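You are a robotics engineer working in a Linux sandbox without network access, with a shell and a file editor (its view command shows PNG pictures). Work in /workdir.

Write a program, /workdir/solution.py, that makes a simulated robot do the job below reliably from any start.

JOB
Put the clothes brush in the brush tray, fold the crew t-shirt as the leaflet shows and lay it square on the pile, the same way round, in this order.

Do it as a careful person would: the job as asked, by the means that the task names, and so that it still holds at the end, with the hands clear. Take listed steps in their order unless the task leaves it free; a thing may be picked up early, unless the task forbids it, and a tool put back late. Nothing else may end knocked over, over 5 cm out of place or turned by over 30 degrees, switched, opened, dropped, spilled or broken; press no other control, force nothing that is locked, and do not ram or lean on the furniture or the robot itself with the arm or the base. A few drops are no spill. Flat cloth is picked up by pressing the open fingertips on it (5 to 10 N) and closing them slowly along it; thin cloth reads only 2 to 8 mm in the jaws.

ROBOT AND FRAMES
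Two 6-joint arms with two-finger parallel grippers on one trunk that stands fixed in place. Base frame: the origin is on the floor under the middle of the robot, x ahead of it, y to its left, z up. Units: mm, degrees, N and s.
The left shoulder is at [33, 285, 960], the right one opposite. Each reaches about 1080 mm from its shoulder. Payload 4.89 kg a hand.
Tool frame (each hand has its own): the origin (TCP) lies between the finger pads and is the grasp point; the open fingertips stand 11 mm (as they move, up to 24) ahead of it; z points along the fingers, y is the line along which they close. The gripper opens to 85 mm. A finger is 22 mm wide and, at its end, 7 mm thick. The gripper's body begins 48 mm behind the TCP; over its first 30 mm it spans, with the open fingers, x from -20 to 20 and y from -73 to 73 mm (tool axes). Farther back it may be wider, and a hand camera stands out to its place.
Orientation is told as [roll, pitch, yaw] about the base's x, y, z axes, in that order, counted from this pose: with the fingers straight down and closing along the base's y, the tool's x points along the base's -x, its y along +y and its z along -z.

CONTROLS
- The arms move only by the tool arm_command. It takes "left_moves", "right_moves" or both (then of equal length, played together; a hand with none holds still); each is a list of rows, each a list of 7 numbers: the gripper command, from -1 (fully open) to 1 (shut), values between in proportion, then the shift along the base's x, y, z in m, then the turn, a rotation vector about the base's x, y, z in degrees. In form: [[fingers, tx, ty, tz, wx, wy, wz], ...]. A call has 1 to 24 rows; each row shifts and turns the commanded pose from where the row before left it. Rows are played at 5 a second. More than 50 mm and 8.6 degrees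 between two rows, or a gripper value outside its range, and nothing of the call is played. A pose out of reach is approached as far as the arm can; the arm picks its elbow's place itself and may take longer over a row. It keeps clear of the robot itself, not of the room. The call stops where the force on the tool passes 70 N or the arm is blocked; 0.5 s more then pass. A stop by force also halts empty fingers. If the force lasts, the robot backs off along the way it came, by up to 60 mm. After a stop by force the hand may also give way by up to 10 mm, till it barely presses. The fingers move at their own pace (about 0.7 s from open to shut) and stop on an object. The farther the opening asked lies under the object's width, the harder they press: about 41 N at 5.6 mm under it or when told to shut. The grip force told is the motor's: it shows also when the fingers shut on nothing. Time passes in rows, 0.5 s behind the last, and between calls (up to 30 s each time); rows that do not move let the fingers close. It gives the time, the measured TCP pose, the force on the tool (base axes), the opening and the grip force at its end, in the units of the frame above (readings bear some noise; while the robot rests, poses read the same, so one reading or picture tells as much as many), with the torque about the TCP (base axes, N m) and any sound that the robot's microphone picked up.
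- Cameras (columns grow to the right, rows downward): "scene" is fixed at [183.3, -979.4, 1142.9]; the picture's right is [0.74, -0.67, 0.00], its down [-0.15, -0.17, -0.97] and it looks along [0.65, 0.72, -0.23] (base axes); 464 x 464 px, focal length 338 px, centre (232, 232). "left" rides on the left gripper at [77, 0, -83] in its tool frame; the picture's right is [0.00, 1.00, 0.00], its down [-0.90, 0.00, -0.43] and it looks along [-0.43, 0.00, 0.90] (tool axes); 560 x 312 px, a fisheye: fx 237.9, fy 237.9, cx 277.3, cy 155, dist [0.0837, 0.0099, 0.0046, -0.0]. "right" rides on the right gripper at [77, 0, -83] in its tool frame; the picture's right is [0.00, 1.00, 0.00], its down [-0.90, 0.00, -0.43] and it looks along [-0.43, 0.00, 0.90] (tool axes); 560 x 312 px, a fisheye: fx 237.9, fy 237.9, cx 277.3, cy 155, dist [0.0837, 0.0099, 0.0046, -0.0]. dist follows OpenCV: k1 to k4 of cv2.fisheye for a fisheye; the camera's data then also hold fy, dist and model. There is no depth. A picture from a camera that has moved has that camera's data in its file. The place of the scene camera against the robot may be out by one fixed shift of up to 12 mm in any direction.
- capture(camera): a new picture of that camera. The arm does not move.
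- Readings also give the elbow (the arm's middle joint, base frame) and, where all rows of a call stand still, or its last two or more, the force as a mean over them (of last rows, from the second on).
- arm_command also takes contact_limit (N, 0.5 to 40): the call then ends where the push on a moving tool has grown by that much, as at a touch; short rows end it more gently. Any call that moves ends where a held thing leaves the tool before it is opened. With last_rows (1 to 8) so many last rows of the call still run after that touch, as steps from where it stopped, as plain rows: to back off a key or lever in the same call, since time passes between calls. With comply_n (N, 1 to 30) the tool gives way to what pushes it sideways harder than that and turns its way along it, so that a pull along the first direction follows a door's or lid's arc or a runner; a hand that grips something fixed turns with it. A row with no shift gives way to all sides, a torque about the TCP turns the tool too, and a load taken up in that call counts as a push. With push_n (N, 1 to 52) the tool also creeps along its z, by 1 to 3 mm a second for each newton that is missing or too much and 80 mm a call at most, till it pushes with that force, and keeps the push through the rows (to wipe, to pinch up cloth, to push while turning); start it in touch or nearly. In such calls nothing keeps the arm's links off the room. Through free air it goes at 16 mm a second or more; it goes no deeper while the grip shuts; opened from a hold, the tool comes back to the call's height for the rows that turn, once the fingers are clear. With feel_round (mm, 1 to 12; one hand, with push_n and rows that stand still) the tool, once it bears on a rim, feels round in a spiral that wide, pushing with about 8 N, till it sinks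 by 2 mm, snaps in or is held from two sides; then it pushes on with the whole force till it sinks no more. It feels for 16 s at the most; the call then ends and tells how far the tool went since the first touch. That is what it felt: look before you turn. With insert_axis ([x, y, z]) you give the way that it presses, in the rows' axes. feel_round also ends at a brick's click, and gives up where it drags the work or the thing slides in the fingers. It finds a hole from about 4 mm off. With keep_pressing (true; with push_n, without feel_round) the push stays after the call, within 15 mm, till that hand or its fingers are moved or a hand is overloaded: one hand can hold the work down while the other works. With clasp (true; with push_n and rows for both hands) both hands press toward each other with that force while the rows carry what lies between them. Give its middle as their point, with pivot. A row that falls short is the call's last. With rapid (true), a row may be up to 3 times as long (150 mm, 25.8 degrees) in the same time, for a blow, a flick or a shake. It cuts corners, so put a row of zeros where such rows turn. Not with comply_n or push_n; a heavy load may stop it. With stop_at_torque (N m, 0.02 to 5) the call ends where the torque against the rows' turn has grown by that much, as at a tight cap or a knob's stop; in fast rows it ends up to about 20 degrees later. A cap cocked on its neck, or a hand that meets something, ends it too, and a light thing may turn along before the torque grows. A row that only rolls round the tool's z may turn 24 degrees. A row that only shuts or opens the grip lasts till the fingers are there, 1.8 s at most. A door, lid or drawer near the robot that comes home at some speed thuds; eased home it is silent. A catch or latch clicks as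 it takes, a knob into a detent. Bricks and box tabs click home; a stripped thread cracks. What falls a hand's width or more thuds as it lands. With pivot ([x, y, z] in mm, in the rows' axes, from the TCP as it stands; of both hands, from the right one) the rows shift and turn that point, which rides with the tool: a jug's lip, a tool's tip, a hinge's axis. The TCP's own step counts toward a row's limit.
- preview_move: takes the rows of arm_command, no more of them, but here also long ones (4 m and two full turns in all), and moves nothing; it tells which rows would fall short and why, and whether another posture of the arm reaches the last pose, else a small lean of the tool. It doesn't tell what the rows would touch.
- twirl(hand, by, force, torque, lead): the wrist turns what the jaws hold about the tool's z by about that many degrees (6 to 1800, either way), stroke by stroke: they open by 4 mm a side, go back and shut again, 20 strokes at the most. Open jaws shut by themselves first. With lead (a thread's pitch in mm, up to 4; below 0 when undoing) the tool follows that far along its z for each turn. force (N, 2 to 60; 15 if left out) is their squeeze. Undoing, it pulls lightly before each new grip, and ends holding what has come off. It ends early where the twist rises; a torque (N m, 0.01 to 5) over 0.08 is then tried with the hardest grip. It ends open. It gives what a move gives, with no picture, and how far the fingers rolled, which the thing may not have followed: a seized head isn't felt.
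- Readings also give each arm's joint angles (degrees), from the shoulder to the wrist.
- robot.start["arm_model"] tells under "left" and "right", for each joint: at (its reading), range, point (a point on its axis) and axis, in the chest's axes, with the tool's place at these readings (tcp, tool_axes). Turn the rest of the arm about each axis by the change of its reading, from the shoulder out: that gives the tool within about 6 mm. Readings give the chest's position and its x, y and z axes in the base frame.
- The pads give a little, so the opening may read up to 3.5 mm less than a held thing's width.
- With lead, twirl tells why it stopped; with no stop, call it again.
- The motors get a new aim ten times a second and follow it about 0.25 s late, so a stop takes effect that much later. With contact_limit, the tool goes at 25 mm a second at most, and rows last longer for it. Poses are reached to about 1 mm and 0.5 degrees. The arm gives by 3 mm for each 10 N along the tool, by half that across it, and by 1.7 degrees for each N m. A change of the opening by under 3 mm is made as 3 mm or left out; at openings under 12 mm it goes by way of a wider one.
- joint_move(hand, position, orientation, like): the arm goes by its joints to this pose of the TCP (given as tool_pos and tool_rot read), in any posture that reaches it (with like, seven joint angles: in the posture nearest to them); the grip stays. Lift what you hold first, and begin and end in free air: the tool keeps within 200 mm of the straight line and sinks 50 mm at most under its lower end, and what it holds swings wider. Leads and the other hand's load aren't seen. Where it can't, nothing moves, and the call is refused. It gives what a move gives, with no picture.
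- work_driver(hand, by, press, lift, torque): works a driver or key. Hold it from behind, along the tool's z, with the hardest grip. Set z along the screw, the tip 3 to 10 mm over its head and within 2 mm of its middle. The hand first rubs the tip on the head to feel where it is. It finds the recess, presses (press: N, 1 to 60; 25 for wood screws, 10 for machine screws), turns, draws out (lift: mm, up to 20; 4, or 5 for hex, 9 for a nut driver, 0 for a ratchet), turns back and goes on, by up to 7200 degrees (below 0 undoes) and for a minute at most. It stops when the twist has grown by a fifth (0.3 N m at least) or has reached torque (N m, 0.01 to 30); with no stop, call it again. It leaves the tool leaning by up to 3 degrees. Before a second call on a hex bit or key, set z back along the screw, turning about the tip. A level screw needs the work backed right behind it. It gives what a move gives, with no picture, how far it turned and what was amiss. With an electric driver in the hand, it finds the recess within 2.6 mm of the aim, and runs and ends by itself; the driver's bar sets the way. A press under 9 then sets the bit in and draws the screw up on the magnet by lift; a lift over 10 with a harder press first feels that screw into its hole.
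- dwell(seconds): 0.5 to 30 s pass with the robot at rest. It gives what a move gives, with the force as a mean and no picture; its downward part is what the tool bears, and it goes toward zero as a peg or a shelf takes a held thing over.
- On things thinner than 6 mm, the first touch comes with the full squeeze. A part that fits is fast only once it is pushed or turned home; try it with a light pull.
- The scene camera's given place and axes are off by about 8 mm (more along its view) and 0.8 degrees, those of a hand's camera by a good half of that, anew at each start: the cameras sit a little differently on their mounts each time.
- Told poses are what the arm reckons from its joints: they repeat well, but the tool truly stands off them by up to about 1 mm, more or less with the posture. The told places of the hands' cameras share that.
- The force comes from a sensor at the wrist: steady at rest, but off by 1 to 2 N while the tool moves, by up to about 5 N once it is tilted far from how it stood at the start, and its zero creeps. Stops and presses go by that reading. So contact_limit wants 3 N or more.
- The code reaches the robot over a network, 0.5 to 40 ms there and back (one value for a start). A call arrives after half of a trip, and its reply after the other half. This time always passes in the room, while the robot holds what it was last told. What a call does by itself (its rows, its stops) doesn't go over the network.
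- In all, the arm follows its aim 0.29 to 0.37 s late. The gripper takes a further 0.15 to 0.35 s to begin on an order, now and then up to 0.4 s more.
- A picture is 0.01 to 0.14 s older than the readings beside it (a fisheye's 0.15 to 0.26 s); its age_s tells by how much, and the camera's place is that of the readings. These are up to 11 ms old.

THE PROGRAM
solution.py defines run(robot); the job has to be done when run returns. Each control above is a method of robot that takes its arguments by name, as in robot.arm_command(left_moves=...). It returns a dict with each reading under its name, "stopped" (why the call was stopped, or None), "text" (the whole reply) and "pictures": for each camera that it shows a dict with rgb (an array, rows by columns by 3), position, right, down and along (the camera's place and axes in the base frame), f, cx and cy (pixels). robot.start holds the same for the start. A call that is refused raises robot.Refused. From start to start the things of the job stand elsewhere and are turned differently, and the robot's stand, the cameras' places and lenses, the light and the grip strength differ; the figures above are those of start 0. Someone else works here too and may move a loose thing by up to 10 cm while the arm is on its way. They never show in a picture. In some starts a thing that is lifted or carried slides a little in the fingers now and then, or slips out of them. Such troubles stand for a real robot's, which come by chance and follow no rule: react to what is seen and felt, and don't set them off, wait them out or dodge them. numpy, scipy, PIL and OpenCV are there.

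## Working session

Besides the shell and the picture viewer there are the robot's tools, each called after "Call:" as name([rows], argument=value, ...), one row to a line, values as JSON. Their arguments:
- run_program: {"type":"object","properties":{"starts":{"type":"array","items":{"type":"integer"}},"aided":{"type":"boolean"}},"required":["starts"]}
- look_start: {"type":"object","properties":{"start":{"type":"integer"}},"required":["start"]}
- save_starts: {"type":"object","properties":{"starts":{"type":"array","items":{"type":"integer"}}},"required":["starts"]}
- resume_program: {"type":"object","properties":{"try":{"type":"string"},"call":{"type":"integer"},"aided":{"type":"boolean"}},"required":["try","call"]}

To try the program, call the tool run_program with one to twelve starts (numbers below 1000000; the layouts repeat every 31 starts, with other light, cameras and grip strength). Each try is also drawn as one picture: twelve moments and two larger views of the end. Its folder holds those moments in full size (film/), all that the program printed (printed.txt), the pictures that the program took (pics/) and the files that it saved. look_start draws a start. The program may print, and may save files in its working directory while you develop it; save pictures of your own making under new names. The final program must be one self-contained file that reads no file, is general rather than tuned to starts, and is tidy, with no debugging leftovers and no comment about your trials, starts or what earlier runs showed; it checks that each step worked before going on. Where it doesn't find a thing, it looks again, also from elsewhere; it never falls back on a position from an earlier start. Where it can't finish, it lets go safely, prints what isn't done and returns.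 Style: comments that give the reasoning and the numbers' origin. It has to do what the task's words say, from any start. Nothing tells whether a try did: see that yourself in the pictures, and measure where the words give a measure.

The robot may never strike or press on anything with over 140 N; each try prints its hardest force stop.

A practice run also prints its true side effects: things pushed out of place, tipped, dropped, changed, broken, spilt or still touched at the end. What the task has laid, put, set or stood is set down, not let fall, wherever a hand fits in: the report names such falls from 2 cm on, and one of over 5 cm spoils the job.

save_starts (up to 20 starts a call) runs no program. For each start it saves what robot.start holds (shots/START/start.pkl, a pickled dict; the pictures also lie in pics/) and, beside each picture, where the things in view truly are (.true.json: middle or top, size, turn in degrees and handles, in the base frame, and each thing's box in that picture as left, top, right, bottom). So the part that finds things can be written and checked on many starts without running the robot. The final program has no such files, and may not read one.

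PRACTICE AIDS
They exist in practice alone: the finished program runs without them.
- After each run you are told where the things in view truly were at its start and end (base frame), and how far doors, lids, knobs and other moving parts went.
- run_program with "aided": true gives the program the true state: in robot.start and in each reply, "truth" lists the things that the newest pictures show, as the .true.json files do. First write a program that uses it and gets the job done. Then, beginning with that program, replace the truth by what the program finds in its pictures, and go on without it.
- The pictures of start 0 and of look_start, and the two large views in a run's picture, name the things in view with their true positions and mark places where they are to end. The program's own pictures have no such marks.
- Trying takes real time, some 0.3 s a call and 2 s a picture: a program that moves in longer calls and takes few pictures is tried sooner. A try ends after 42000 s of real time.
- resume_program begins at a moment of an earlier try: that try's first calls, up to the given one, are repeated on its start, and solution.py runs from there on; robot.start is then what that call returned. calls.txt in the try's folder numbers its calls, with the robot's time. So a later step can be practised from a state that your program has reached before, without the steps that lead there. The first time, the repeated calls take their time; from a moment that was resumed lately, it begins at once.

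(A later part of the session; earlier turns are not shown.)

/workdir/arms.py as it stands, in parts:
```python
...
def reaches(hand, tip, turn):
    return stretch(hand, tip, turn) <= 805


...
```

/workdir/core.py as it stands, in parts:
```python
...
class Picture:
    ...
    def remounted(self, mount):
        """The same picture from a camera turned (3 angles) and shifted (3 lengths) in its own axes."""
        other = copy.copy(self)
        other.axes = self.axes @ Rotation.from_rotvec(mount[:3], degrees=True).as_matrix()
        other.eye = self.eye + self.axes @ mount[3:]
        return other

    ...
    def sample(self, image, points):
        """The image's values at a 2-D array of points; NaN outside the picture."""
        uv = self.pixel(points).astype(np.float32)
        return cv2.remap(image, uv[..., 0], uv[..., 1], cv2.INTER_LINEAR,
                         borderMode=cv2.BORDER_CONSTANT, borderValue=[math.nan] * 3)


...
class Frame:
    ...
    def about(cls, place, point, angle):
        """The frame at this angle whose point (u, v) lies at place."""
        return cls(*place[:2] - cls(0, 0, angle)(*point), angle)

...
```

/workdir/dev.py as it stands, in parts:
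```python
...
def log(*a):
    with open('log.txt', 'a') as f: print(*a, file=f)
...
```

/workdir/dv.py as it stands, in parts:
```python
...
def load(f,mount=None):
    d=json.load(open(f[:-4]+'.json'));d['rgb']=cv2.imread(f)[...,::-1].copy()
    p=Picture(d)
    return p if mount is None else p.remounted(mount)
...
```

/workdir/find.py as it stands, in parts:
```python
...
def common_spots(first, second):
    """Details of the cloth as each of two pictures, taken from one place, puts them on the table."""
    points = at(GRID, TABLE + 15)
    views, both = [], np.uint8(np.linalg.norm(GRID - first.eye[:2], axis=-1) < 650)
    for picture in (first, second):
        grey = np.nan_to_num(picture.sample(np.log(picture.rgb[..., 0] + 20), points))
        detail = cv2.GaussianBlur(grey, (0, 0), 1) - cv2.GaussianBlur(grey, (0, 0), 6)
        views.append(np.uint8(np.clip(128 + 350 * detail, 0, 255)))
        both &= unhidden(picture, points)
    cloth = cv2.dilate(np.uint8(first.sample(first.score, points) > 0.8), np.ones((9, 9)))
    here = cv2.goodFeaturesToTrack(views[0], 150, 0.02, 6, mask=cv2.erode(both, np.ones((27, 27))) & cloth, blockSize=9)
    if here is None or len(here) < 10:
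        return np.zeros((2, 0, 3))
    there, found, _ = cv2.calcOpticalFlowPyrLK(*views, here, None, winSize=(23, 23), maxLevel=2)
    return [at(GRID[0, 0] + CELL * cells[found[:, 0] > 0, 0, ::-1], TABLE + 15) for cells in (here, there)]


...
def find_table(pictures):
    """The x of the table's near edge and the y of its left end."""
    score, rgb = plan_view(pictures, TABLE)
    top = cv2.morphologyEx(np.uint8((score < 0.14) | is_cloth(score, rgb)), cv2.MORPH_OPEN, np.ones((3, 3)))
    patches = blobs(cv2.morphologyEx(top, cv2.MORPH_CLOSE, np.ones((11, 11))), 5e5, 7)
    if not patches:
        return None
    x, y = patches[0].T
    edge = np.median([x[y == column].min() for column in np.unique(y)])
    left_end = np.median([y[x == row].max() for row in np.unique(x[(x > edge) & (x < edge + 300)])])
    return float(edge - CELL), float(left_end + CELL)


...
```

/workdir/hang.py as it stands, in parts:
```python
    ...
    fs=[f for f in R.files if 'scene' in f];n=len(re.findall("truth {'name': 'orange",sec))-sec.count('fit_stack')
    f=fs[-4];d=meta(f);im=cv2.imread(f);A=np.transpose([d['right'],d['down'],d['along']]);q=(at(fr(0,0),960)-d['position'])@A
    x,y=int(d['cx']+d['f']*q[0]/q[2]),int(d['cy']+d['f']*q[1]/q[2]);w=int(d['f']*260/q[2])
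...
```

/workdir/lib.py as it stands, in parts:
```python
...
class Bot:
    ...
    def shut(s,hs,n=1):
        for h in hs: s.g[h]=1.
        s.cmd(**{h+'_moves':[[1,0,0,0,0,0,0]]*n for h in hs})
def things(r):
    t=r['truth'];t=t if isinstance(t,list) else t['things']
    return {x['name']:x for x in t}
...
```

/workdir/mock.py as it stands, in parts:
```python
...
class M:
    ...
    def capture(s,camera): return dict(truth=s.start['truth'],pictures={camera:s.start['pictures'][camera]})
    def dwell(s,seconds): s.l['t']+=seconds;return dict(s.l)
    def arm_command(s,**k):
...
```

```bash
mkdir -p /workdir/f && cd /workdir/f && cat > a_core.py <<'EOF'
"""Put the clothes brush in its tray, fold the t-shirt as the leaflet shows and lay it on the pile.

The shirt lies heaped, face up, with its hem thrown over its chest. It is taken by a cuff and a hem
corner, hung in front of the table and drawn back over the edge, which leaves it face down with the
collar to the left. The sides are folded in, then the hem. The packet is lifted by its crease,
turned, and laid on the pile with its collar on top and at the same end as the others'.

The spread shirt needs the tray's place, and the left hand does not reach the pile where it stands,
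so both are slid aside for a while and slid back at the end.

Things are found in the hand cameras' pictures. Units are mm, degrees and N in the base frame;
"far" and "near" are told from the robot.
"""
import copy
import math
from contextlib import suppress
from dataclasses import astuple, dataclass, replace

import cv2
import numpy as np
from scipy.optimize import least_squares
from scipy.spatial.transform import Rotation

HANDS = ('left', 'right')

# Measured sizes of the workplace and its things.
TABLE = 740.0  # height of the table's top
BRUSH_SIZE, BRUSH_HEIGHT = (130.0, 42.0), 33.0
TRAY_SIZE, TRAY_HEIGHT = (180.0, 95.0), 22.0
PILE_WIDTH, PILE_LENGTH, PILE_TOP = 286.0, 372.0, TABLE + 39

# From the leaflet: the folded shirt's size, and how far it may be off in size or place.
FOLDED_WIDTH, FOLDED_LENGTH, TOLERANCE = 290.0, 360.0, 25.0


class GiveUp(Exception):
    """A step cannot be finished."""


class Stopped(GiveUp):
    """A move did not get to its end, or lost its load."""


def vec(*values):
    return np.array(values, float)


UP = vec(0, 0, 1)


def heading(degrees):
    return vec(math.cos(math.radians(degrees)), math.sin(math.radians(degrees)))


def bearing(direction):
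    return math.degrees(math.atan2(direction[1], direction[0]))


def distance(a, b):
    return np.linalg.norm(a - b, axis=-1)


def at(xy, z):
    """The point or points xy at the height z."""
    xy = np.asarray(xy, float)[..., :2]
    return np.concatenate([xy, np.broadcast_to(z, xy.shape[:-1])[..., None]], -1)


def mirrored(point, a, b):
    """Where a fold along the line from a to b takes the point."""
    along = (b - a) / distance(a, b)
    return 2 * (a + along * ((point - a) @ along)) - point


# ------------------------------------------------------------------ the shirt's shapes

@dataclass
class Frame:
    """Places on a shirt: u across it, v down from the line through the collar's two points.

    The angle is the bearing from hem to collar. While the shirt is folded, with its collar to the
    left, u grows toward its far side.
    """
    x: float
    y: float
    angle: float

    @staticmethod
    def about(place, point, angle):
        """The frame at this angle whose point (u, v) lies at place."""
        return Frame(*place[:2] - Frame(0, 0, angle)(*point), angle)

    @property
    def pose(self):
        return self.x, self.y, self.angle

    @property
    def up(self):
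        return heading(self.angle)

    @property
    def across(self):
        return heading(self.angle - 90)

    def __call__(self, u, v):
        return vec(self.x, self.y) + np.multiply.outer(u, self.across) - np.multiply.outer(v, self.up)

    def of(self, xy):
        offset = np.asarray(xy)[..., :2] - (self.x, self.y)
        return vec(offset @ self.across, -offset @ self.up)

    def moved(self, x, y, angle):
        return replace(self, x=x, y=y, angle=angle)


# The flat shirt's pattern as (u, v), measured on it; the other half is its mirror image.
LENGTH, HALF_WIDTH = 680.0, 248.0
NECKLINE = [(0, 21), (35, 18), (60, 11), (78, 0), (92, 15)]
SHOULDER, CUFF_TOP, CUFF_LOW, ARMPIT = (207, 62), (365, 148), (297, 272), (HALF_WIDTH, 255)
TOP_EDGE = [*NECKLINE, (145, 37), SHOULDER, CUFF_TOP]
MIDDLE = (0, 190)  # of a shirt on the pile


def top_edge(u):
    return float(np.interp(abs(u), *zip(*TOP_EDGE)))


def shoulders(far, near):
    """The shirt's top edge from u = far to u = near."""
    return [(far, top_edge(far)), *NECKLINE[:0:-1], *[(-u, v) for u, v in NECKLINE], (near, top_edge(near))]


# Each shape below is a stage of the work. Its corners go round it anticlockwise, and its fields
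# are what is measured in pictures: mostly the u of a side at its top and its lower end.

@dataclass
class Neck(Frame):
    """The collar and one shoulder, as they show at the heap's rim."""
    droop: float

    def corners(self):
        return [NECKLINE[3], NECKLINE[1], *[(-u, v) for u, v in NECKLINE], (-SHOULDER[0], SHOULDER[1] + self.droop)]


@dataclass
class Unfolded(Frame):
    """The shirt's hem, far side and shoulders; the near side still hangs over the table's edge."""
    far_top: float
    far_end: float
    length: float

    def corners(self):
        return [(-HALF_WIDTH, self.length), (self.far_end, self.length), (self.far_top, ARMPIT[1]),
                *shoulders(SHOULDER[0], -SHOULDER[0])]


@dataclass
class HalfFolded(Frame):
    """The far side is folded in. The near sleeve lies off the pattern by cuff_out and cuff_down."""
    far_top: float
    far_end: float
    near_end: float
    length: float
    cuff_out: float
    cuff_down: float

    def cuff(self, corner):
        return -corner[0] - self.cuff_out, corner[1] + self.cuff_down

    def corners(self):
        return [(self.far_end, self.length), *shoulders(self.far_top, -SHOULDER[0]), self.cuff(CUFF_TOP),
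                self.cuff(CUFF_LOW), (-ARMPIT[0], ARMPIT[1]), (self.near_end, self.length), (self.far_end, self.length)]


@dataclass
class Folded(Frame):
    """Both sides are folded in. The lower end is the hem or, once that is folded up, the crease."""
    far_top: float
    far_end: float
    near_top: float
    near_end: float
    far_length: float
    near_length: float

    @property
    def widths(self):
        return vec(self.far_top - self.near_top, self.far_end - self.near_end)

    @property
    def length(self):
        return (self.far_length + self.near_length) / 2

    def corners(self):
        return [(self.far_end, self.far_length), *shoulders(self.far_top, self.near_top),
                (self.near_end, self.near_length), (self.far_end, self.far_length)]


@dataclass
class CollarEnd(Frame):
    """What shows of the folded sides while the hem is held up."""
    far_top: float
    near_top: float

    def corners(self):
        return [(self.far_top, 110), *shoulders(self.far_top, self.near_top), (self.near_top, 110)]


def outline(shape):
    return shape(*np.transpose(shape.corners()))


def over(pile, xy, margin):
    """Whether xy lies on the pile or within margin of it."""
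    u, v = pile.of(xy)
    return (np.abs(u) < PILE_WIDTH / 2 + margin) & (np.abs(v - PILE_LENGTH / 2 + 5) < PILE_LENGTH / 2 + margin)


# ------------------------------------------------------------------ pictures

class Picture:
    """A hand camera's picture with a colour score: 0 on the blue table, 1 on the orange cloth."""

    def __init__(self, data):
        self.data = data
        self.axes = np.transpose([data['right'], data['down'], data['along']])
        self.eye = vec(*data['position'])
        self.rgb = cv2.GaussianBlur(data['rgb'].astype(np.float32), (0, 0), 0.6)
        red, green, blue = np.moveaxis(self.rgb, -1, 0)
        # A ratio of colours is the same in light and shade. Its two ends are taken from the picture
        # itself, so the colour cast drops out; the usual values stand in for one that doesn't show.
        warmth = (red - blue) / (red + blue + 6)
        lit = self.rgb.max(-1) > 50
        cold = warmth[lit & (warmth < -0.07)]
        warm = warmth[lit & (warmth > 0.35) & (green < 0.75 * red)]
        table = np.median(cold) if cold.size > 500 else -0.22
        cloth = np.median(warm) if warm.size > 500 else 0.58
        self.score = ((warmth - table) / (cloth - table)).astype(np.float32)

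    def remounted(self, mount):
        """The same picture from a camera turned (3 angles) and shifted (3 lengths) in its own axes."""
        other = copy.copy(self)
        other.axes = self.axes @ Rotation.from_rotvec(mount[:3], degrees=True).as_matrix()
        other.eye = self.eye + self.axes @ mount[3:]
        return other

    def pixel(self, points):
        """Column and row of points in the base frame, by OpenCV's fisheye model."""
        data = self.data
        x, y, z = np.moveaxis((np.asarray(points, float) - self.eye) @ self.axes, -1, 0)
        radius = np.maximum(np.hypot(x, y), 1e-9)
        angle = np.arctan2(radius, z)
        scale = angle * np.polyval([*data['dist'][::-1], 1], angle ** 2) / radius
        return np.stack([data['cx'] + data['f'] * x * scale, data['cy'] + data['fy'] * y * scale], -1)

    def sample(self, image, points):
        """The image's values at a 2-D array of points; NaN outside the picture."""
        pixels = self.pixel(points).astype(np.float32)
        return cv2.remap(image, pixels[..., 0], pixels[..., 1], cv2.INTER_LINEAR,
                         borderMode=cv2.BORDER_CONSTANT, borderValue=[math.nan] * 3)

    def shading(self, points):
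        """Brightness of the cloth at the points, as a logarithm so that exposure drops out."""
        return self.sample(np.log(self.rgb[..., 0] + 20), points)


def edge_offsets(picture, points, normals, z, span):
    """How far along each normal, within span, cloth gives way to bare table (NaN where it doesn't)."""
    steps = np.arange(-span - 9, span + 10, 1.0)
    score = picture.sample(picture.score, at(points[:, None] + steps[:, None] * normals[:, None], z))
    # An edge counts only with clear cloth 9 mm before it and clear table 9 mm behind it,
    # which rules out the fingers, the tray and the floor.
    before, inner, outer, after = score[:, :-19], score[:, 9:-10], score[:, 10:-9], score[:, 19:]
    hit = (before > 0.7) & (inner >= 0.5) & (outer < 0.5) & (after < 0.2)
    offsets = np.where(hit, steps[9:-10] + (inner - 0.5) / np.maximum(inner - outer, 1e-6), np.inf)
    nearest = offsets[np.arange(len(points)), np.abs(offsets).argmin(1)]
    return np.where(np.isfinite(nearest), nearest, np.nan)


def along_outline(shape, counts):
    """Points on the shape's sides, so many on each, and their outward normals."""
    corners, points, normals = outline(shape), [], []
    for a, b, count in zip(corners, corners[1:], counts):
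        along = (b - a) / distance(a, b)
        points.append(a + (np.arange(count)[:, None] + 0.5) / max(count, 1) * (b - a))
        normals.append(np.tile([along[1], -along[0]], (count, 1)))
    return np.concatenate(points), np.concatenate(normals)


def fit_outline(pictures, guess, doubt, z, spans=(60, 45, 30, 20, 14, 14), within=6, hidden=None):
    """Fit a shape to the cloth's edges, which are looked for within ever smaller spans.

    doubt tells how far each field of the guess may be out. Returns the shape and the share of its
    outline that lies within so many mm of an edge. hidden marks places where edges mean nothing.
    """
    shape, start, doubt = type(guess), vec(*astuple(guess)), vec(*doubt)
    fields = start.copy()
    corners = outline(guess)
    counts = np.ceil(distance(corners[1:], corners[:-1]) / 6).astype(int)
    for span in spans:
        points, normals = along_outline(shape(*fields), counts)
        slopes = np.stack([((along_outline(shape(*fields + nudge), counts)[0] - points) * normals).sum(1) / 0.1
                           for nudge in np.eye(len(fields)) * 0.1], 1)
        # The nearer camera has the say on each point: it sees finer and looks less from the side.
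        offsets = np.stack([edge_offsets(picture, points, normals, z, span) for picture in pictures])
        nearness = np.stack([distance(at(points, z), picture.eye) ** -4 for picture in pictures])
        nearness = nearness / nearness.max(0) * np.isfinite(offsets)
        offset = np.nansum(offsets * nearness, 0) / np.maximum(nearness.sum(0), 1e-9)
        seen = nearness.sum(0) > 0
        if hidden:
            seen &= ~hidden(points)
        # Least squares with Cauchy weights. Neighbours on a wavy edge err together, so a point
        # counts as if it were good to 10 mm only.
        step = np.zeros(len(fields))
        for _ in range(5):
            weights = seen / (1 + ((offset - slopes @ step) / (span / 4)) ** 2) / 10 ** 2
            step = np.linalg.solve(slopes.T @ (slopes * weights[:, None]) + np.diag(doubt ** -2),
                                   slopes.T @ (weights * offset) + (start - fields) / doubt ** 2)
        fields += step
    return shape(*fields), np.mean(seen & (np.abs(offset - slopes @ step) < within))
EOF
cat > b_find.py <<'EOF'


# ------------------------------------------------------------------ finding things

# Pictures are laid onto a level grid that covers all the table within the arms' reach.
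CELL = 2.0
GRID = np.stack(np.meshgrid(np.arange(500, 1400, CELL), np.arange(-950, 950, CELL), indexing='ij'), -1)

# Where the hand's own fingers and body show in its camera's picture, in pixels.
FINGERS = [[(135, 178), (215, 178), (215, 312), (0, 312)], [(345, 178), (425, 178), (560, 312), (345, 312)],
           [(0, 292), (560, 292), (560, 312), (0, 312)]]

# Colour scores: the table stays under BARE in light and shade; the grey tray lies just over it.
BARE = 0.14


def unhidden(picture, points):
    free = np.ones(picture.score.shape, np.float32)
    for corners in FINGERS:
        cv2.fillPoly(free, [np.int32(corners)], 0)
    return picture.sample(free, points) > 0.99


def common_spots(first, second):
    """Details of the cloth as each of two pictures, taken from one place, puts them on the table."""
    z = TABLE + 15
    points = at(GRID, z)
    views, both = [], np.uint8(distance(GRID, first.eye[:2]) < 650)
    for picture in (first, second):
        grey = np.nan_to_num(picture.shading(points))
        detail = cv2.GaussianBlur(grey, (0, 0), 1) - cv2.GaussianBlur(grey, (0, 0), 6)
        views.append(np.uint8(np.clip(128 + 350 * detail, 0, 255)))
        both &= unhidden(picture, points)
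    cloth = cv2.dilate(np.uint8(first.sample(first.score, points) > 0.8), np.ones((9, 9)))
    here = cv2.goodFeaturesToTrack(views[0], 150, 0.02, 6, mask=cv2.erode(both, np.ones((27, 27))) & cloth, blockSize=9)
    if here is None or len(here) < 10:
        return np.zeros((2, 0, 3))
    there, found, _ = cv2.calcOpticalFlowPyrLK(*views, here, None, winSize=(23, 23), maxLevel=2)
    return [at(GRID[0, 0] + CELL * cells[found[:, 0] > 0, 0, ::-1], z) for cells in (here, there)]


def mount_error(first, *others):
    """How a hand camera sits off its told place, from pictures taken with it turned about that place.

    With the right mount, all pictures put a detail at the same spot, and the middle of the jaws
    shows halfway between the two dark fingers.
    """
    pairs = [(other, *common_spots(first, other)) for other in others]
    # Rows 222 to 240 cross the finger pads, and these alone are dark in all of the pictures.
    light = np.max([picture.rgb for picture in (first, *others)], 0).max(-1)[222:240].mean(0)
    dark = np.flatnonzero(light < 0.6 * np.percentile(light[225:330], 20))
    jaw_column = (dark[dark < 277].max(initial=0) + dark[dark > 277].min(initial=554)) / 2
    jaw_middle = first.eye + first.axes @ vec(0, 41, 117)

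    def landing(picture, spots, mount):
        eye = picture.eye + picture.axes @ mount[3:]
        rays = (spots - picture.eye) @ Rotation.from_rotvec(picture.axes @ mount[:3], degrees=True).as_matrix().T
        return (eye + rays * (spots[:, 2:] - eye[2]) / rays[:, 2:])[:, :2]

    def misses(mount):
        """Each miss over its expected size: 3 mm, 0.7 pixels, and the mount's stated play."""
        apart = np.concatenate([landing(first, here, mount) - landing(other, there, mount)
                                for other, here, there in pairs]).ravel() / 3
        off_middle = first.remounted(mount).pixel(jaw_middle)[0] - jaw_column
        return [*apart / np.sqrt(1 + apart ** 2), off_middle / 0.7, *mount / np.repeat([0.35, 4.0], 3)]

    return least_squares(misses, np.zeros(6)).x


def plan_view(pictures, z):
    """Colour score and colour on the grid at height z, from the nearest camera that sees each cell."""
    points = at(GRID, z)
    nearest = np.full(GRID.shape[:2], np.inf)
    score, rgb = np.full(GRID.shape[:2], np.nan, np.float32), np.zeros(points.shape, np.float32)
    for picture in pictures:
        away = distance(GRID, picture.eye[:2])
        better = unhidden(picture, points) & (away < nearest)
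        nearest[better] = away[better]
        score[better] = picture.sample(picture.score, points)[better]
        rgb[better] = picture.sample(picture.rgb, points)[better]
    return score, rgb


def is_cloth(score, rgb):
    """The brush's wood scores almost as high as the cloth, but it is yellower."""
    return (score > 0.65) & (rgb[..., 1] < 0.76 * rgb[..., 0])


def blobs(mask, smallest, opening=3):
    """Rims of the grid's patches of more than smallest mm2, the largest first."""
    mask = cv2.morphologyEx(np.uint8(mask), cv2.MORPH_OPEN, np.ones((opening, opening)))
    contours = cv2.findContours(mask, cv2.RETR_EXTERNAL, cv2.CHAIN_APPROX_NONE)[0]
    rims = [np.float32(GRID[0, 0] + CELL * contour[:, 0, ::-1]) for contour in contours]
    return sorted((rim for rim in rims if cv2.contourArea(rim) > smallest), key=cv2.contourArea, reverse=True)


class Box:
    """The smallest rectangle round a rim. Its angle is the long side's, within 90 degrees of near_angle."""

    def __init__(self, rim, near_angle=0.0):
        centre, (a, b), angle = cv2.minAreaRect(rim)
        self.centre, self.size = vec(*centre), vec(max(a, b), min(a, b)) + CELL
        self.angle = (angle + (0 if a >= b else 90) - near_angle + 90) % 180 - 90 + near_angle
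        self.filled = cv2.contourArea(rim) / max(a * b, 1)

    def like(self, size, tolerance):
        """Whether the patch has this size and fills its box at least as an ellipse would."""
        return self.filled > 0.77 and np.all(np.abs(self.size - size) < tolerance)


def find_table(pictures):
    """The x of the table's near edge and the y of its left end."""
    score, rgb = plan_view(pictures, TABLE)
    top = cv2.morphologyEx(np.uint8((score < BARE) | is_cloth(score, rgb)), cv2.MORPH_OPEN, np.ones((3, 3)))
    patches = blobs(cv2.morphologyEx(top, cv2.MORPH_CLOSE, np.ones((11, 11))), 5e5, 7)
    if not patches:
        return None
    x, y = patches[0].T
    edge = np.median([x[y == column].min() for column in np.unique(y)])
    left_end = np.median([y[x == row].max() for row in np.unique(x[(x > edge) & (x < edge + 300)])])
    return float(edge - CELL), float(left_end + CELL)


def find_tray(pictures, edge, left_end, near_angle):
    """The tray's box: a pale patch of its size, on the part of the table that the left hand reaches."""
    score, rgb = plan_view(pictures, TABLE + 0.7 * TRAY_HEIGHT)
    pale = (score > BARE + 0.02) & ~is_cloth(score, rgb) & (rgb[..., 2] > 0.45 * np.median(rgb[score < BARE][:, 2]))
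    pale &= (GRID[..., 0] > edge + 8) & (GRID[..., 1] < left_end - 14)
    for rim in blobs(cv2.morphologyEx(np.uint8(pale), cv2.MORPH_CLOSE, np.ones((5, 5))), 8000, 7):
        box = Box(rim, near_angle)
        # Along the table's left end its outer wall merges with the floor, so the inner one places it.
        if rim[:, 1].max() > left_end - 20 and abs(box.angle - 180) < 20 and 55 < box.size[1] < TRAY_SIZE[1]:
            box.centre += heading(box.angle - 90) * (TRAY_SIZE[1] + 3 - box.size[1]) / 2
            box.size[1] = TRAY_SIZE[1]
        # The walls, seen from the side, add about 5 mm.
        if box.like(vec(*TRAY_SIZE) + 5, 22) and box.centre[0] < edge + 450 and box.centre[1] > left_end - 800:
            return box
    return None


def find_brush(pictures, edge):
    """The middle of the brush's top and the bearing of its length.

    Its wooden back is looked for first, at several colour levels; failing that, wood and black
    bristles together. The surest find wins, and of those the one seen most steeply.
    """
    z = PILE_TOP + BRUSH_HEIGHT
    found = []
    for picture in pictures:
        score, rgb = plan_view([picture], z)
        red, green, blue = np.moveaxis(rgb, -1, 0)
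        steep = distance(GRID, picture.eye[:2]) < 1.15 * (picture.eye[2] - z)
        black = rgb.max(-1) < 0.5 * np.median(blue[score < BARE])
        wood = (green > 0.76 * red) & (green < red) & (red > 90)
        # Each look is a mask, its opening in cells, the size's tolerance, and a penalty in mm.
        looks = [(wood & (score > level), 5, 12, penalty) for level, penalty in ((0.46, 0), (0.41, 10), (0.36, 20))]
        looks += [((green > hue * red) & (score > np.where(black, 0.11, level)), 9, 17, 1000)
                  for hue, level in ((0.7, 0.26), (0.76, 0.36))]
        for mask, opening, tolerance, penalty in looks:
            for box in map(Box, blobs(mask & steep, 1500, opening)):
                # Its length in the picture gives its height to 9 % of the way from the camera.
                ray, shrink = at(box.centre, z) - picture.eye, BRUSH_SIZE[0] / box.size[0]
                height = picture.eye[2] + ray[2] * shrink
                if box.like(vec(*BRUSH_SIZE) / shrink, tolerance) and 40 - 5 * tolerance < height - TABLE < 140:
                    # So it lies on the table or on the pile, unless it is clearly higher.
                    level = min(TABLE + BRUSH_HEIGHT + 2, z, key=lambda level: abs(level - height))
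                    height = level if height < level - 0.09 * ray[2] else height
                    top = picture.eye + ray * (height - picture.eye[2]) / ray[2]
                    if top[0] > edge + 15:
                        found.append((np.hypot(*ray[:2]) + penalty, top, box.angle))
    return min(found, key=lambda item: item[0])[1:] if found else None


def fit_pile(pictures, guess):
    """The pile's frame near the guess. Its edges are rounded: they show 8 mm under its top and 3 mm in."""
    sizes = np.repeat([PILE_WIDTH / 2 - 3, 3 - PILE_WIDTH / 2, PILE_LENGTH - 7], 2)
    pile, share = fit_outline(pictures, Folded(*guess.pose, *sizes), (30, 30, 6, 4, 4, 4, 4, 6, 6),
                              PILE_TOP - 8, spans=(45, 30, 20, 14, 14), within=8)
    return Frame(*pile.pose) if share > 0.55 else None


def find_pile(pictures):
    """The pile's frame. Its collars must point away from the robot for the fit to hold."""
    for box in map(Box, blobs(is_cloth(*plan_view(pictures, PILE_TOP - 8)), 6e4, 5)):
        if box.like((PILE_LENGTH + 10, PILE_WIDTH + 10), 45):
            return fit_pile(pictures, Frame(*box.centre + heading(box.angle) * PILE_LENGTH / 2, box.angle))
    return None


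def find_heap(pictures, pile):
    """The rim of the largest patch of cloth beside the pile."""
    heaps = blobs(is_cloth(*plan_view(pictures, TABLE + 4)) & ~over(pile, GRID, 45), 4e4)
    return heaps[0] if heaps else None


def find_neck(picture, pile):
    """The collar on the heap's rim: one of its points is tried at every place of the rim."""
    heap = find_heap([picture], pile)
    if heap is None:
        return None
    score = np.clip(np.nan_to_num(plan_view([picture], TABLE + 4)[0], nan=0.5), 0, 1)
    best, guess = -1, None
    for angle in range(-60, 61, 4):
        neck = Neck(0, 0, angle, droop=10)
        points, normals = along_outline(neck, [4, 4, 4, 4, 4, 4, 3])
        origins = heap - neck(-NECKLINE[3][0], 0)
        cells = [np.float32((origins[:, None] + points + side * normals - GRID[0, 0]) / CELL) for side in (-5, 5)]
        inside, outside = [cv2.remap(score, each[..., 1], each[..., 0], cv2.INTER_LINEAR).mean(1) for each in cells]
        match = inside - outside
        if match.max() > best:
            best, guess = match.max(), neck.moved(*origins[match.argmax()], angle)
    neck, share = fit_outline([picture], guess, (15, 15, 5, 15), TABLE + 4, spans=(14, 14, 10), within=3)
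    return neck if share > 0.85 else None


def chest(picture, frame, z, margin=0):
    """The print on a folded shirt's chest, laid out in the shirt's own frame, without the slow shading."""
    u, v = np.meshgrid(np.arange(-90 - margin, 91 + margin, CELL), np.arange(90 - margin, 301 + margin, CELL))
    light = picture.shading(at(frame(u, v), z))
    light = np.nan_to_num(light, nan=np.nanmedian(light))
    return cv2.GaussianBlur(light, (0, 0), 0.8) - cv2.GaussianBlur(light, (0, 0), 9)


def find_chest(picture, pattern, guess, z, margin=60):
    """The frame, within margin of the guess, of a folded shirt that lies print up."""
    best, found = -1, guess
    for spins in (np.arange(-18, 19, 3), np.arange(-2, 2.1, 0.5)):
        for frame in [Frame.about(found(*MIDDLE), MIDDLE, found.angle + spin) for spin in spins]:
            matches = cv2.matchTemplate(chest(picture, frame, z, margin), pattern, cv2.TM_CCOEFF_NORMED)
            _, match, _, cell = cv2.minMaxLoc(matches)
            if match > best:
                best, found = match, Frame(*frame(*vec(*cell) * CELL - margin), frame.angle)
    return found if best > 0.5 else None
EOF
cat > c_arms.py <<'EOF'


# ------------------------------------------------------------------ the arms

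# A hand's pose is (tip, turn): the point between the shut fingertips, and the tool's axes as columns.
TIP = 23.0  # how far that point lies ahead of the TCP
DOWN = np.diag([-1.0, 1.0, -1.0])  # the tool's axes at zero roll, pitch and yaw
CAMERA = vec(77, 0, -83)  # a hand camera's place in its tool frame
OPEN = 85.0
EMPTY = 0.8  # empty jaws read 0.4 mm at most, and cloth over 1 mm

# From the arm model: where each arm's first two axes cross, and how far from there the elbow's
# two links carry the wrist while they are still a little bent.
BASE = {'left': vec(60, 420, 960), 'right': vec(60, -420, 960)}
REACH = 800.0


def swung(turn, tilt, toward):
    """The turn, with the fingertips swung by tilt toward a bearing."""
    return Rotation.from_rotvec(at(heading(toward - 90), 0.0) * tilt, degrees=True).as_matrix() @ turn


def tool(yaw=0.0, tilt=0.0, toward=0.0):
    """The turn with the fingers down and closing along y, turned by yaw and then swung."""
    return swung(Rotation.from_euler('z', yaw, degrees=True).as_matrix() @ DOWN, tilt, toward)


def stretch(hand, tip, turn):
    """How far the elbow's two links must reach for a pose. The wrist's links are 134, 100 and 242 mm."""
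    wrist = np.asarray(tip, float) - (TIP + 242) * turn[:, 2] - BASE[hand]
    offset = math.degrees(math.asin(134 / max(np.hypot(*wrist[:2]), 135)))
    normal = at(heading(bearing(wrist) + (offset if hand == 'left' else -offset) + 90), 0.0)
    link = np.cross(turn[:, 2], normal)
    return np.linalg.norm(wrist - normal * (wrist @ normal) - 100 * link / np.linalg.norm(link))


def first_in_reach(hand, tip, turns, reach):
    """The first of the turns with which the hand reaches tip; failing that, the one that comes nearest."""
    return min(turns, key=lambda turn: max(stretch(hand, tip, turn), reach))


def outward(hand, tip):
    """The bearing of the arm's plane, which the wrist's offset sets about 8 degrees beside the tip."""
    return bearing(tip[:2] - BASE[hand][:2]) + (8 if hand == 'left' else -8)


def leaning(hand, tip, yaw, toward=None, least=0):
    """The most upright turn that reaches tip. Fingers that point away from the shoulder reach farther."""
    toward = outward(hand, tip) if toward is None else toward
    return first_in_reach(hand, tip, [tool(yaw, tilt, toward) for tilt in range(least, 62, 2)], REACH - 2)


def pitched(hand, tip, yaw, lean, pitch):
    """The turn with this lean in the plane of the pads, tipped out of it as near to pitch as the reach allows."""
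    pitches = sorted(range(-56, 57, 2), key=lambda value: abs(value - pitch))
    return first_in_reach(hand, tip, [swung(tool(yaw, lean, yaw), value, yaw + 90) for value in pitches], REACH)


def eased(hand, tip, turn):
    """The turn, with the fingers swung away from the shoulder if the arm would otherwise fall short."""
    return first_in_reach(hand, tip, [swung(turn, tilt, bearing(tip - BASE[hand])) for tilt in range(26)], REACH + 8)


def roll(hand, tip, turn):
    """The hand's yaw counted from its arm's direction; the wrist cannot take this past 180 degrees."""
    *_, z, w = Rotation.from_matrix(turn @ DOWN).as_quat()
    return (2 * math.degrees(math.atan2(z, w)) - bearing(tip - BASE[hand]) + 180) % 360 - 180


def eye_at(eye, yaw=0.0, tilt=7.5, aside=0.0):
    """The goal that puts a hand's camera at eye, the open fingers swung by tilt toward the picture's top."""
    turn = swung(tool(yaw, tilt, yaw), aside, yaw + 90)
    return eye - turn @ CAMERA + TIP * turn[:, 2], turn, OPEN


# Clear of the table's things, and each hand out of the other's way.
REST = {'left': (vec(560, 560, 1080), tool(), OPEN), 'right': (vec(560, -620, 1080), tool(), OPEN)}


class Arms:
    """Moves of the hands to poses in the base frame, and their readings."""

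    def __init__(self, robot):
        self.robot, self.now = robot, robot.start
        self.aim = {hand: self.measured(hand) for hand in HANDS}
        self.jaw = dict.fromkeys(HANDS, OPEN)
        self.mount = {hand: np.zeros(6) for hand in HANDS}

    def measured(self, hand):
        turn = Rotation.from_euler('xyz', self.now[hand + '_tool_rot'], degrees=True).as_matrix() @ DOWN
        return vec(*self.now[hand + '_tool_pos']) + TIP * turn[:, 2], turn

    def tip(self, hand):
        return self.aim[hand][0].copy()

    def turn(self, hand):
        return self.aim[hand][1]

    def gap(self, hand):
        return self.now[hand + '_finger_gap']

    def holds(self, hand):
        return self.jaw[hand] == 0 and self.gap(hand) > EMPTY

    def push(self, hand):
        """The upward force on the hand."""
        return self.now[hand + '_ft_force'][2]

    def picture(self, hand):
        return Picture(self.robot.capture(camera=hand)['pictures'][hand]).remounted(self.mount[hand])

    def legs(self, ways, hands, step):
        """The ways with nothing left open, each with the length of its rows.

        Where a wrist has far to turn, a pose is put in halfway so that it goes round the free side.
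        """
        legs, aim, jaw = [], dict(self.aim), dict(self.jaw)
        for way in ways:
            goals, halfway, far_round = {}, {}, False
            for hand in hands:
                tip, turn, gap = (*way.get(hand, ()), None, None, None)[:3]
                tip = aim[hand][0] if tip is None else np.asarray(tip, float)
                turn = eased(hand, tip, aim[hand][1] if turn is None else turn)
                jaw[hand] = jaw[hand] if gap is None else gap
                rolls, middle = (roll(hand, *aim[hand]), roll(hand, tip, turn)), (tip + aim[hand][0]) / 2
                far_round |= np.ptp(rolls) > 140
                goals[hand] = halfway[hand] = tip, turn, jaw[hand]
                if hand in way:
                    yaw = np.mean(rolls) + bearing(middle - BASE[hand])
                    halfway[hand] = middle, leaning(hand, middle, yaw), jaw[hand]
                aim[hand] = tip, turn
            legs += [(poses, way.get('step', step)) for poses in ([halfway, goals] if far_round else [goals])]
        return legs

    def rows(self, legs, hands):
        """Each hand's rows for the legs, and the leg that each row belongs to. A row may turn 8.6 degrees."""
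        rows, owners = {hand: [] for hand in hands}, []
        for index, (poses, step) in enumerate(legs):
            count, changes = 1, {}
            for hand, (tip, turn, gap) in poses.items():
                old_tip, old_turn = self.aim[hand]
                shift = tip - old_tip - TIP * (turn[:, 2] - old_turn[:, 2])
                spin = Rotation.from_matrix(turn @ old_turn.T).as_rotvec(degrees=True)
                count = max(count, math.ceil(np.linalg.norm(shift) / step), math.ceil(np.linalg.norm(spin) / 8.4))
                self.aim[hand], self.jaw[hand], changes[hand] = (tip, turn), gap, vec(*shift / 1000, *spin)
            for hand, change in changes.items():
                rows[hand] += [[1 - 2 * self.jaw[hand] / OPEN, *(change / count).tolist()]] * count
            owners += [index] * count
        return rows, owners

    def command(self, rows, options):
        """Play rows. Returns why they were stopped, or None."""
        try:
            self.now = self.robot.arm_command(**{hand + '_moves': moves for hand, moves in rows.items()}, **options)
        except self.robot.Refused as refusal:
            # A call that is broken off on its way leaves the hands somewhere along it.
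            if 'may have moved' not in str(refusal):
                raise
            self.now = {**self.robot.dwell(seconds=0.5), 'stopped': 'broken off'}
        return self.now['stopped']

    def play(self, legs, hands, batch, options):
        """Play the legs, so many rows a call. Returns the legs that are not finished, and why."""
        starts = {hand: tip - TIP * turn[:, 2] for hand, (tip, turn) in self.aim.items()}
        rows, owners = self.rows(legs, hands)
        tracks = {hand: starts[hand] + 1000 * np.cumsum(rows[hand], 0)[:, 1:4] for hand in hands}
        for part in np.array_split(np.arange(len(owners)), math.ceil(len(owners) / batch)):
            stop = self.command({hand: rows[hand][part[0]:part[-1] + 1] for hand in hands}, options)
            off = np.max([distance(tracks[hand][part], self.now[hand + '_tool_pos']) for hand in hands], 0)
            # The arm gives 3 mm for 10 N, so it has fallen short only if it is off by a good deal more.
            if stop or off[-1] > 9:
                left = legs[owners[part[off.argmin()]]:]
                self.aim.update({hand: self.measured(hand) for hand in hands})
                self.jaw.update({hand: gap for hand, (_, _, gap) in left[0][0].items()})
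                return left, stop
        return [], None

    def move(self, *ways, step=45.0, batch=14, **options):
        """Go through the ways in straight lines, step mm a row (a way may bring its own 'step').

        A way maps a hand to (tip, turn, gap); what is None or left out stays as it is. Returns
        whether a contact_limit ended the move. Raises Stopped if it cannot be finished.
        """
        hands = [hand for hand in HANDS if any(hand in way for way in ways)]
        legs = self.legs(ways, hands, step)
        for _ in range(3):
            legs, stop = self.play(legs, hands, batch, options)
            if not legs:
                return False
            if stop and 'left the tool' in stop:
                # Settling pleats can read like a lost load: the jaws tell, once they have had time to shut.
                self.now = self.robot.dwell(seconds=1.0)
                if any(self.jaw[hand] == 0 and not self.holds(hand) for hand in hands):
                    raise Stopped('a hand lost what it held')
            elif stop and stop != 'broken off':
                if 'contact_limit' in options:
                    return True
                raise Stopped(stop)
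        raise Stopped('a hand did not get to its place')

    def shift(self, hands, by, **options):
        return self.move({hand: (self.tip(hand) + by,) for hand in hands}, **options)

    def set_jaws(self, hands, gap):
        self.move({hand: (None, None, gap) for hand in hands})
EOF
```

```text
(no output)
```

```bash
cd /workdir; grep -h '!off\|!refused' runs/01[5-9]_*/log.txt runs/02*/log.txt 2>/dev/null | sed -E 's/.*\] (stopped in row [0-9]+ \([a-z]+ hand\): |None |broken off)(.{0,50}).*/\1|\2/; s/row [0-9]+//; s/\[[-0-9., ]+.*//' | sort | uniq -c | sort -rn | head -20; grep -l 'None \[' runs/02[2-6]*/log.txt; grep -h -A3 "goal \[" runs/026_*/log.txt | grep goal | head -30 | tr '\n' ' '
```

```text
     34 stopped in  (right hand): |the force on the tool changed by as much as was as
     34 stopped in  (left hand): |the force on the tool changed by as much as was as
     28    !off right stopped in  (right hand): the force on the tool changed by as much as was asked; the 
     28    !off right  
     24    !off left stopped in  (left hand): the force on the tool changed by as much as was asked; the  
     18    !off left  
     12    !off right stopped in  (right hand): the held thing left the tool; the commanded pose is now the 
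     10    !off left stopped in  (left hand): the force on the tool changed by as much as was asked; the c 
      6    !off right stopped in  (left hand): the arm was blocked (arm near the other arm); the commanded  
      6    !off left stopped in  (left hand): the arm was blocked (arm near the other arm); the commanded  
      5 stopped in  (right hand): |the held thing left the tool; the commanded pose i
      2 stopped in  (left hand): |the held thing left the tool; the commanded pose i
      1 stopped in  (right hand): |the force on the tool passed its limit at 73 N (th
      1 stopped in  (right hand): |the force on the tool passed its limit at 70 N (th
      1 stopped in  (left hand): |the arm was blocked (arm near the other arm); the 
      1 None |t: 257.8 left_tool_pos: 
      1 None |t: 256.9 left_tool_pos: 
      1 None |t: 236.3 left_tool_pos: 
      1 None |t: 235.7 left_tool_pos: 
      1 None |t: 235.5 left_tool_pos: 
  goal [1022.3  489.3] 76.5 goal [797.  -69.2]   goal [1019.9  522.9] 76.5 goal [795.  -69.2]   goal [1045.   528.9] 78.75 goal [814.  -94.9]   goal [1022.3  548.4] 76.5 goal [797.  -69.2]   goal [1023.9  581.6] 76.25 goal [797.  -69.2]   goal [1052.7  573.1] 78.5 goal [814.  -89.3]   goal [1023.4  491.8] 76.25 goal [797.  -69.2]   goal [1020.4  527.5] 76.5 goal [795.  -69.2]   goal [1025.7  523. ] 76.25 goal [799.  -69.2]   goal [1022.   517.4] 76.5 goal [797.  -69.2]   goal [1023.3  573.3] 76.25 goal [797.  -69.2] 
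```

```bash
cd /workdir; grep -H -B1 -E '!off.*(None |blocked|passed its limit|left the tool)' runs/02[1-6]_*/log.txt | cut -c1-260 | sed 's#runs/##; s#/log.txt##' | head -50
```

```text
021_start500-  held {'left': array([124.9, 321.9]), 'right': array([-124.1,  318.6])}
021_start500:   !off [ 81.  40.  41.  49.  75. 106. 139. 172. 206. 240.] None t: 224.1 left_tool_pos: [831.3, 268.9, 1138.9] left_tool_rot: [-57.2, 0.1, -12.6] left_ft_force: [1.3, 0.4, -2.1] left_moment: [-0.11, 0.17, -0.2] left_finger_gap: 5.2 l
021_start500:   !off [ 24.  39.  70. 103. 138. 172. 207. 241. 276.] None t: 225.0 left_tool_pos: [830.0, 268.5, 1139.3] left_tool_rot: [-57.4, 0.2, -12.6] left_ft_force: [2.0, 0.8, -2.1] left_moment: [-0.14, 0.23, -0.26] left_finger_gap: 5.2 left_
021_start500:   !off [ 21.  38.  70. 103. 138. 172. 207. 241. 276.] None t: 225.9 left_tool_pos: [830.0, 268.4, 1139.2] left_tool_rot: [-56.9, -0.4, -12.5] left_ft_force: [0.5, 0.8, -2.9] left_moment: [-0.25, 0.15, -0.1] left_finger_gap: 5.2 left_
--
021_start532-brush grip t=48.6 real=157 l:[ 706.9 -213.8  750.8] F[-0.3, 0.0, 0.4] gap 42.1/30.7 r:[ 559.9 -619.7 1079.3] F[0.3, -0.8, 0.0] gap 85.1/0.1 
021_start532:   !off [59. 30.  1.] stopped in row 3 (left hand): the held thing left the tool; the commanded pose is now the measured one t: 50.1 left_tool_pos: [706.2, -213.2, 863.0] left_tool_rot: [-1.2, -1.9, -0.1] left_ft_force: [-0.3, -0.7, 0
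--
021_start566-  held {'left': array([101.1, 324.4]), 'right': array([-99. , 327.3])}
021_start566:   !off [175. 130.  85.  41.  36.  78. 120. 162. 204. 201. 205. 215.] None t: 216.8 left_tool_pos: [832.2, 220.5, 990.5] left_tool_rot: [-4.9, 9.8, -2.7] left_ft_force: [0.1, 0.2, -0.8] left_moment: [0.05, 0.03, -0.01] left_finger_gap
--
021_start633-brush grip t=23.1 real=78 l:[ 560.4  560.  1080.3] F[0.2, 0.2, -0.3] gap 85.3/0.1 r:[ 907.  -349.6  788. ] F[0.2, 0.5, 0.2] gap 42.1/33.0 
021_start633:   !off [184. 143. 103.  62.  22.  19.  36.  64.] stopped in row 6 (right hand): the held thing left the tool; the commanded pose is now the measured one t: 26.6 left_tool_pos: [560.3, 560.0, 1103.4] left_tool_rot: [-0.2, -0.2, -0.1] 
--
021_start700-  held {'left': array([122.7, 326.7]), 'right': array([-122.1,  327.7])}
021_start700:   !off [ 41.  44.  51.  76. 107. 140. 175. 209. 244.] None t: 221.4 left_tool_pos: [821.0, 269.9, 1142.2] left_tool_rot: [-57.0, -0.9, -13.3] left_ft_force: [-2.1, 1.3, -0.4] left_moment: [0.03, -0.18, 0.26] left_finger_gap: 4.8 left
021_start700:   !off [ 34.  44.  72. 105. 139. 174. 209. 244. 280.] None t: 222.3 left_tool_pos: [820.7, 269.1, 1142.7] left_tool_rot: [-57.0, -0.9, -13.4] left_ft_force: [-2.0, 1.6, 0.0] left_moment: [0.02, -0.18, 0.28] left_finger_gap: 4.8 left_
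021_start700:   !off [ 34.  44.  72. 105. 139. 174. 209. 244. 279.] None t: 223.2 left_tool_pos: [820.8, 269.1, 1142.7] left_tool_rot: [-56.9, -0.9, -13.4] left_ft_force: [-2.0, 1.6, 0.1] left_moment: [0.03, -0.18, 0.28] left_finger_gap: 4.8 left_
--
021_start700-  press t=260.6 real=5465 l:[650.9   9.2 789. ] F[-1.9, -0.5, 5.9] gap 70.8/1.5 r:[ 672.8 -190.1  787.1] F[-1.9, -0.8, 6.2] gap 71.5/2.8 
021_start700:   !off [42.  2.] stopped in row 2 (right hand): the held thing left the tool; the commanded pose is now the measured one t: 261.6 left_tool_pos: [646.8, 12.2, 888.1] left_tool_rot: [-12.4, 8.1, 95.9] left_ft_force: [-0.8, -0.2, -0.4]
--
021_start802-  shut t=131.4 real=1515 l:[653.  470.  743.9] F[0.2, -0.5, 6.5] gap 0.0/15.7 r:[660.1 -56.4 743.8] F[1.3, -0.4, 7.4] gap 2.3/23.1 
021_start802:   !off [11.  2.] stopped in row 2 (left hand): the held thing left the tool; the commanded pose is now the measured one t: 132.6 left_tool_pos: [652.2, 469.4, 777.2] left_tool_rot: [-0.1, -0.3, -100.3] left_ft_force: [-0.1, -0.7, 0.1
--
022_start1073-  held {'left': array([ 88.9, 325.6]), 'right': array([-87.1, 322.6])}
022_start1073:   !off [303. 257. 211. 166. 124.  83.  41.  43.  84.  85. 100. 124.] None t: 234.7 left_tool_pos: [790.8, 239.6, 1112.1] left_tool_rot: [-3.3, 7.9, -2.1] left_ft_force: [-0.6, -0.4, -1.2] left_moment: [0.08, -0.06, -0.02] left_finge
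022_start1073:   !off [ 33.  76.  77.  94. 120. 150. 183. 217.] None t: 235.5 left_tool_pos: [790.9, 239.7, 1111.9] left_tool_rot: [-3.3, 8.1, -2.1] left_ft_force: [-0.4, -0.8, -0.9] left_moment: [0.15, -0.04, -0.04] left_finger_gap: 6.7 left_grip
022_start1073:   !off [ 37.  75.  76.  93. 119. 150. 182. 216.] None t: 236.3 left_tool_pos: [789.6, 242.4, 1122.1] left_tool_rot: [-3.7, 8.2, -2.2] left_ft_force: [-0.4, -0.3, -1.4] left_moment: [0.08, -0.01, 0.0] left_finger_gap: 6.7 left_grippe
--
022_start1100-  held {'left': array([ 77.7, 321.3]), 'right': array([-76.4, 322.3])}
022_start1100:   !off [302. 257. 211. 166. 125.  84.  43.  27.  68.  70.  88. 114.] None t: 227.5 left_tool_pos: [783.8, 245.8, 1110.1] left_tool_rot: [0.4, 7.9, -0.8] left_ft_force: [-0.1, 0.5, -1.4] left_moment: [-0.05, 0.0, 0.02] left_finger_ga
022_start1100:   !off [ 30.  64.  67.  86. 113. 143. 175. 209.] None t: 228.4 left_tool_pos: [782.3, 247.1, 1120.1] left_tool_rot: [0.4, 7.9, -0.8] left_ft_force: [0.4, 0.4, -1.7] left_moment: [-0.03, 0.1, 0.01] left_finger_gap: 7.2 left_gripper_f
022_start1100:   !off [ 32.  64.  67.  86. 113. 143. 175. 209.] stopped in row 1 (left hand): the arm was blocked (arm near the other arm); the commanded pose is now the measured one t: 229.0 left_tool_pos: [782.4, 247.2, 1120.0] left_tool_rot: [0
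--
022_start1158-  held {'left': array([ 65.5, 319.5]), 'right': array([-64.9, 321.1])}
022_start1158:   !off [297. 252. 208. 163. 122.  81.  40.  16.  57.  60.  78. 103.] None t: 233.9 left_tool_pos: [756.3, 258.6, 1107.0] left_tool_rot: [-0.2, 7.9, -5.8] left_ft_force: [0.4, 0.0, -1.3] left_moment: [0.02, 0.05, -0.01] left_finger_g
022_start1158:   !off [ 25.  54.  57.  76. 101. 129. 159. 190. 221.] None t: 234.8 left_tool_pos: [752.2, 261.2, 1127.1] left_tool_rot: [-0.1, 7.8, -5.8] left_ft_force: [-0.2, 0.4, -1.2] left_moment: [-0.02, -0.03, -0.01] left_finger_gap: 6.1 left
022_start1158:   !off [ 24.  51.  55.  74. 100. 129. 159. 190. 221.] None t: 235.7 left_tool_pos: [749.4, 262.8, 1136.7] left_tool_rot: [0.2, 8.2, -5.3] left_ft_force: [-0.1, -0.1, -1.9] left_moment: [0.03, 0.01, -0.03] left_finger_gap: 6.1 left_g
--
022_start1158-   truth {'name': 'orange crew t-shirt', 'centre': [700.0, 271.0, 949.0], 'corners': [[568.0, 255.0, 1031.0], [794.0, 233.0, 982.0], [799.0, 319.0, 832.0], [571.0, 289.0, 1063.0]], 'top_z': 1137.0, 'own_corners': [[747.0, 270.0, 818.
022_start1158:   !off [137. 111.  85.  59.  32.  11.  21.  46.  73.  96.] stopped in row 9 (right hand): the force on the tool passed its limit at 70 N (the readings are from after the stop) (hand on the other arm); the commanded pose is now the m
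--
022_start1158-  stroke side -90 slant 0.06 aside 17 way [  64.8 -263. ] spin 7.8
022_start1158:   !off [258. 239. 219. 199. 180. 161. 142. 123. 106.  89.  75.  30.  15.] None t: 256.9 left_tool_pos: [559.7, 558.5, 1103.8] left_tool_rot: [-0.2, -0.4, 0.1] left_ft_force: [1.1, -0.3, 0.3] left_moment: [0.03, 0.15, 0.03] left_fing
022_start1158:   !off [13.] None t: 257.8 left_tool_pos: [559.1, 558.4, 1104.1] left_tool_rot: [-0.2, -0.4, 0.1] left_ft_force: [0.7, -0.1, 0.4] left_moment: [0.0, 0.09, 0.02] left_finger_gap: 85.1 left_gripper_force: 0.0 left_joint angles: [-30.6
022_start1158:   !off [16.] stopped in row 1 (right hand): the force on the tool passed its limit at 73 N (the readings are from after the stop); the commanded pose is now the measured one t: 258.9 left_tool_pos: [559.6, 558.7, 1103.6] left_tool_r
022_start1158-  pushed t=262.7 real=6515 l:[ 560.3  558.5 1080.2] F[0.4, -0.3, 0.1] gap 85.1/0.0 r:[ 801.3 -192.7  731.6] F[-1.3, 2.8, 7.0] gap 87.7/1.3 
022_start1158:   !off [94. 60. 27.  7.] stopped in row 4 (right hand): the held thing left the tool; the commanded pose is now the measured one t: 264.1 left_tool_pos: [560.5, 558.6, 1103.1] left_tool_rot: [-0.2, -0.3, 0.1] left_ft_force: [0.7, 0.
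--
```

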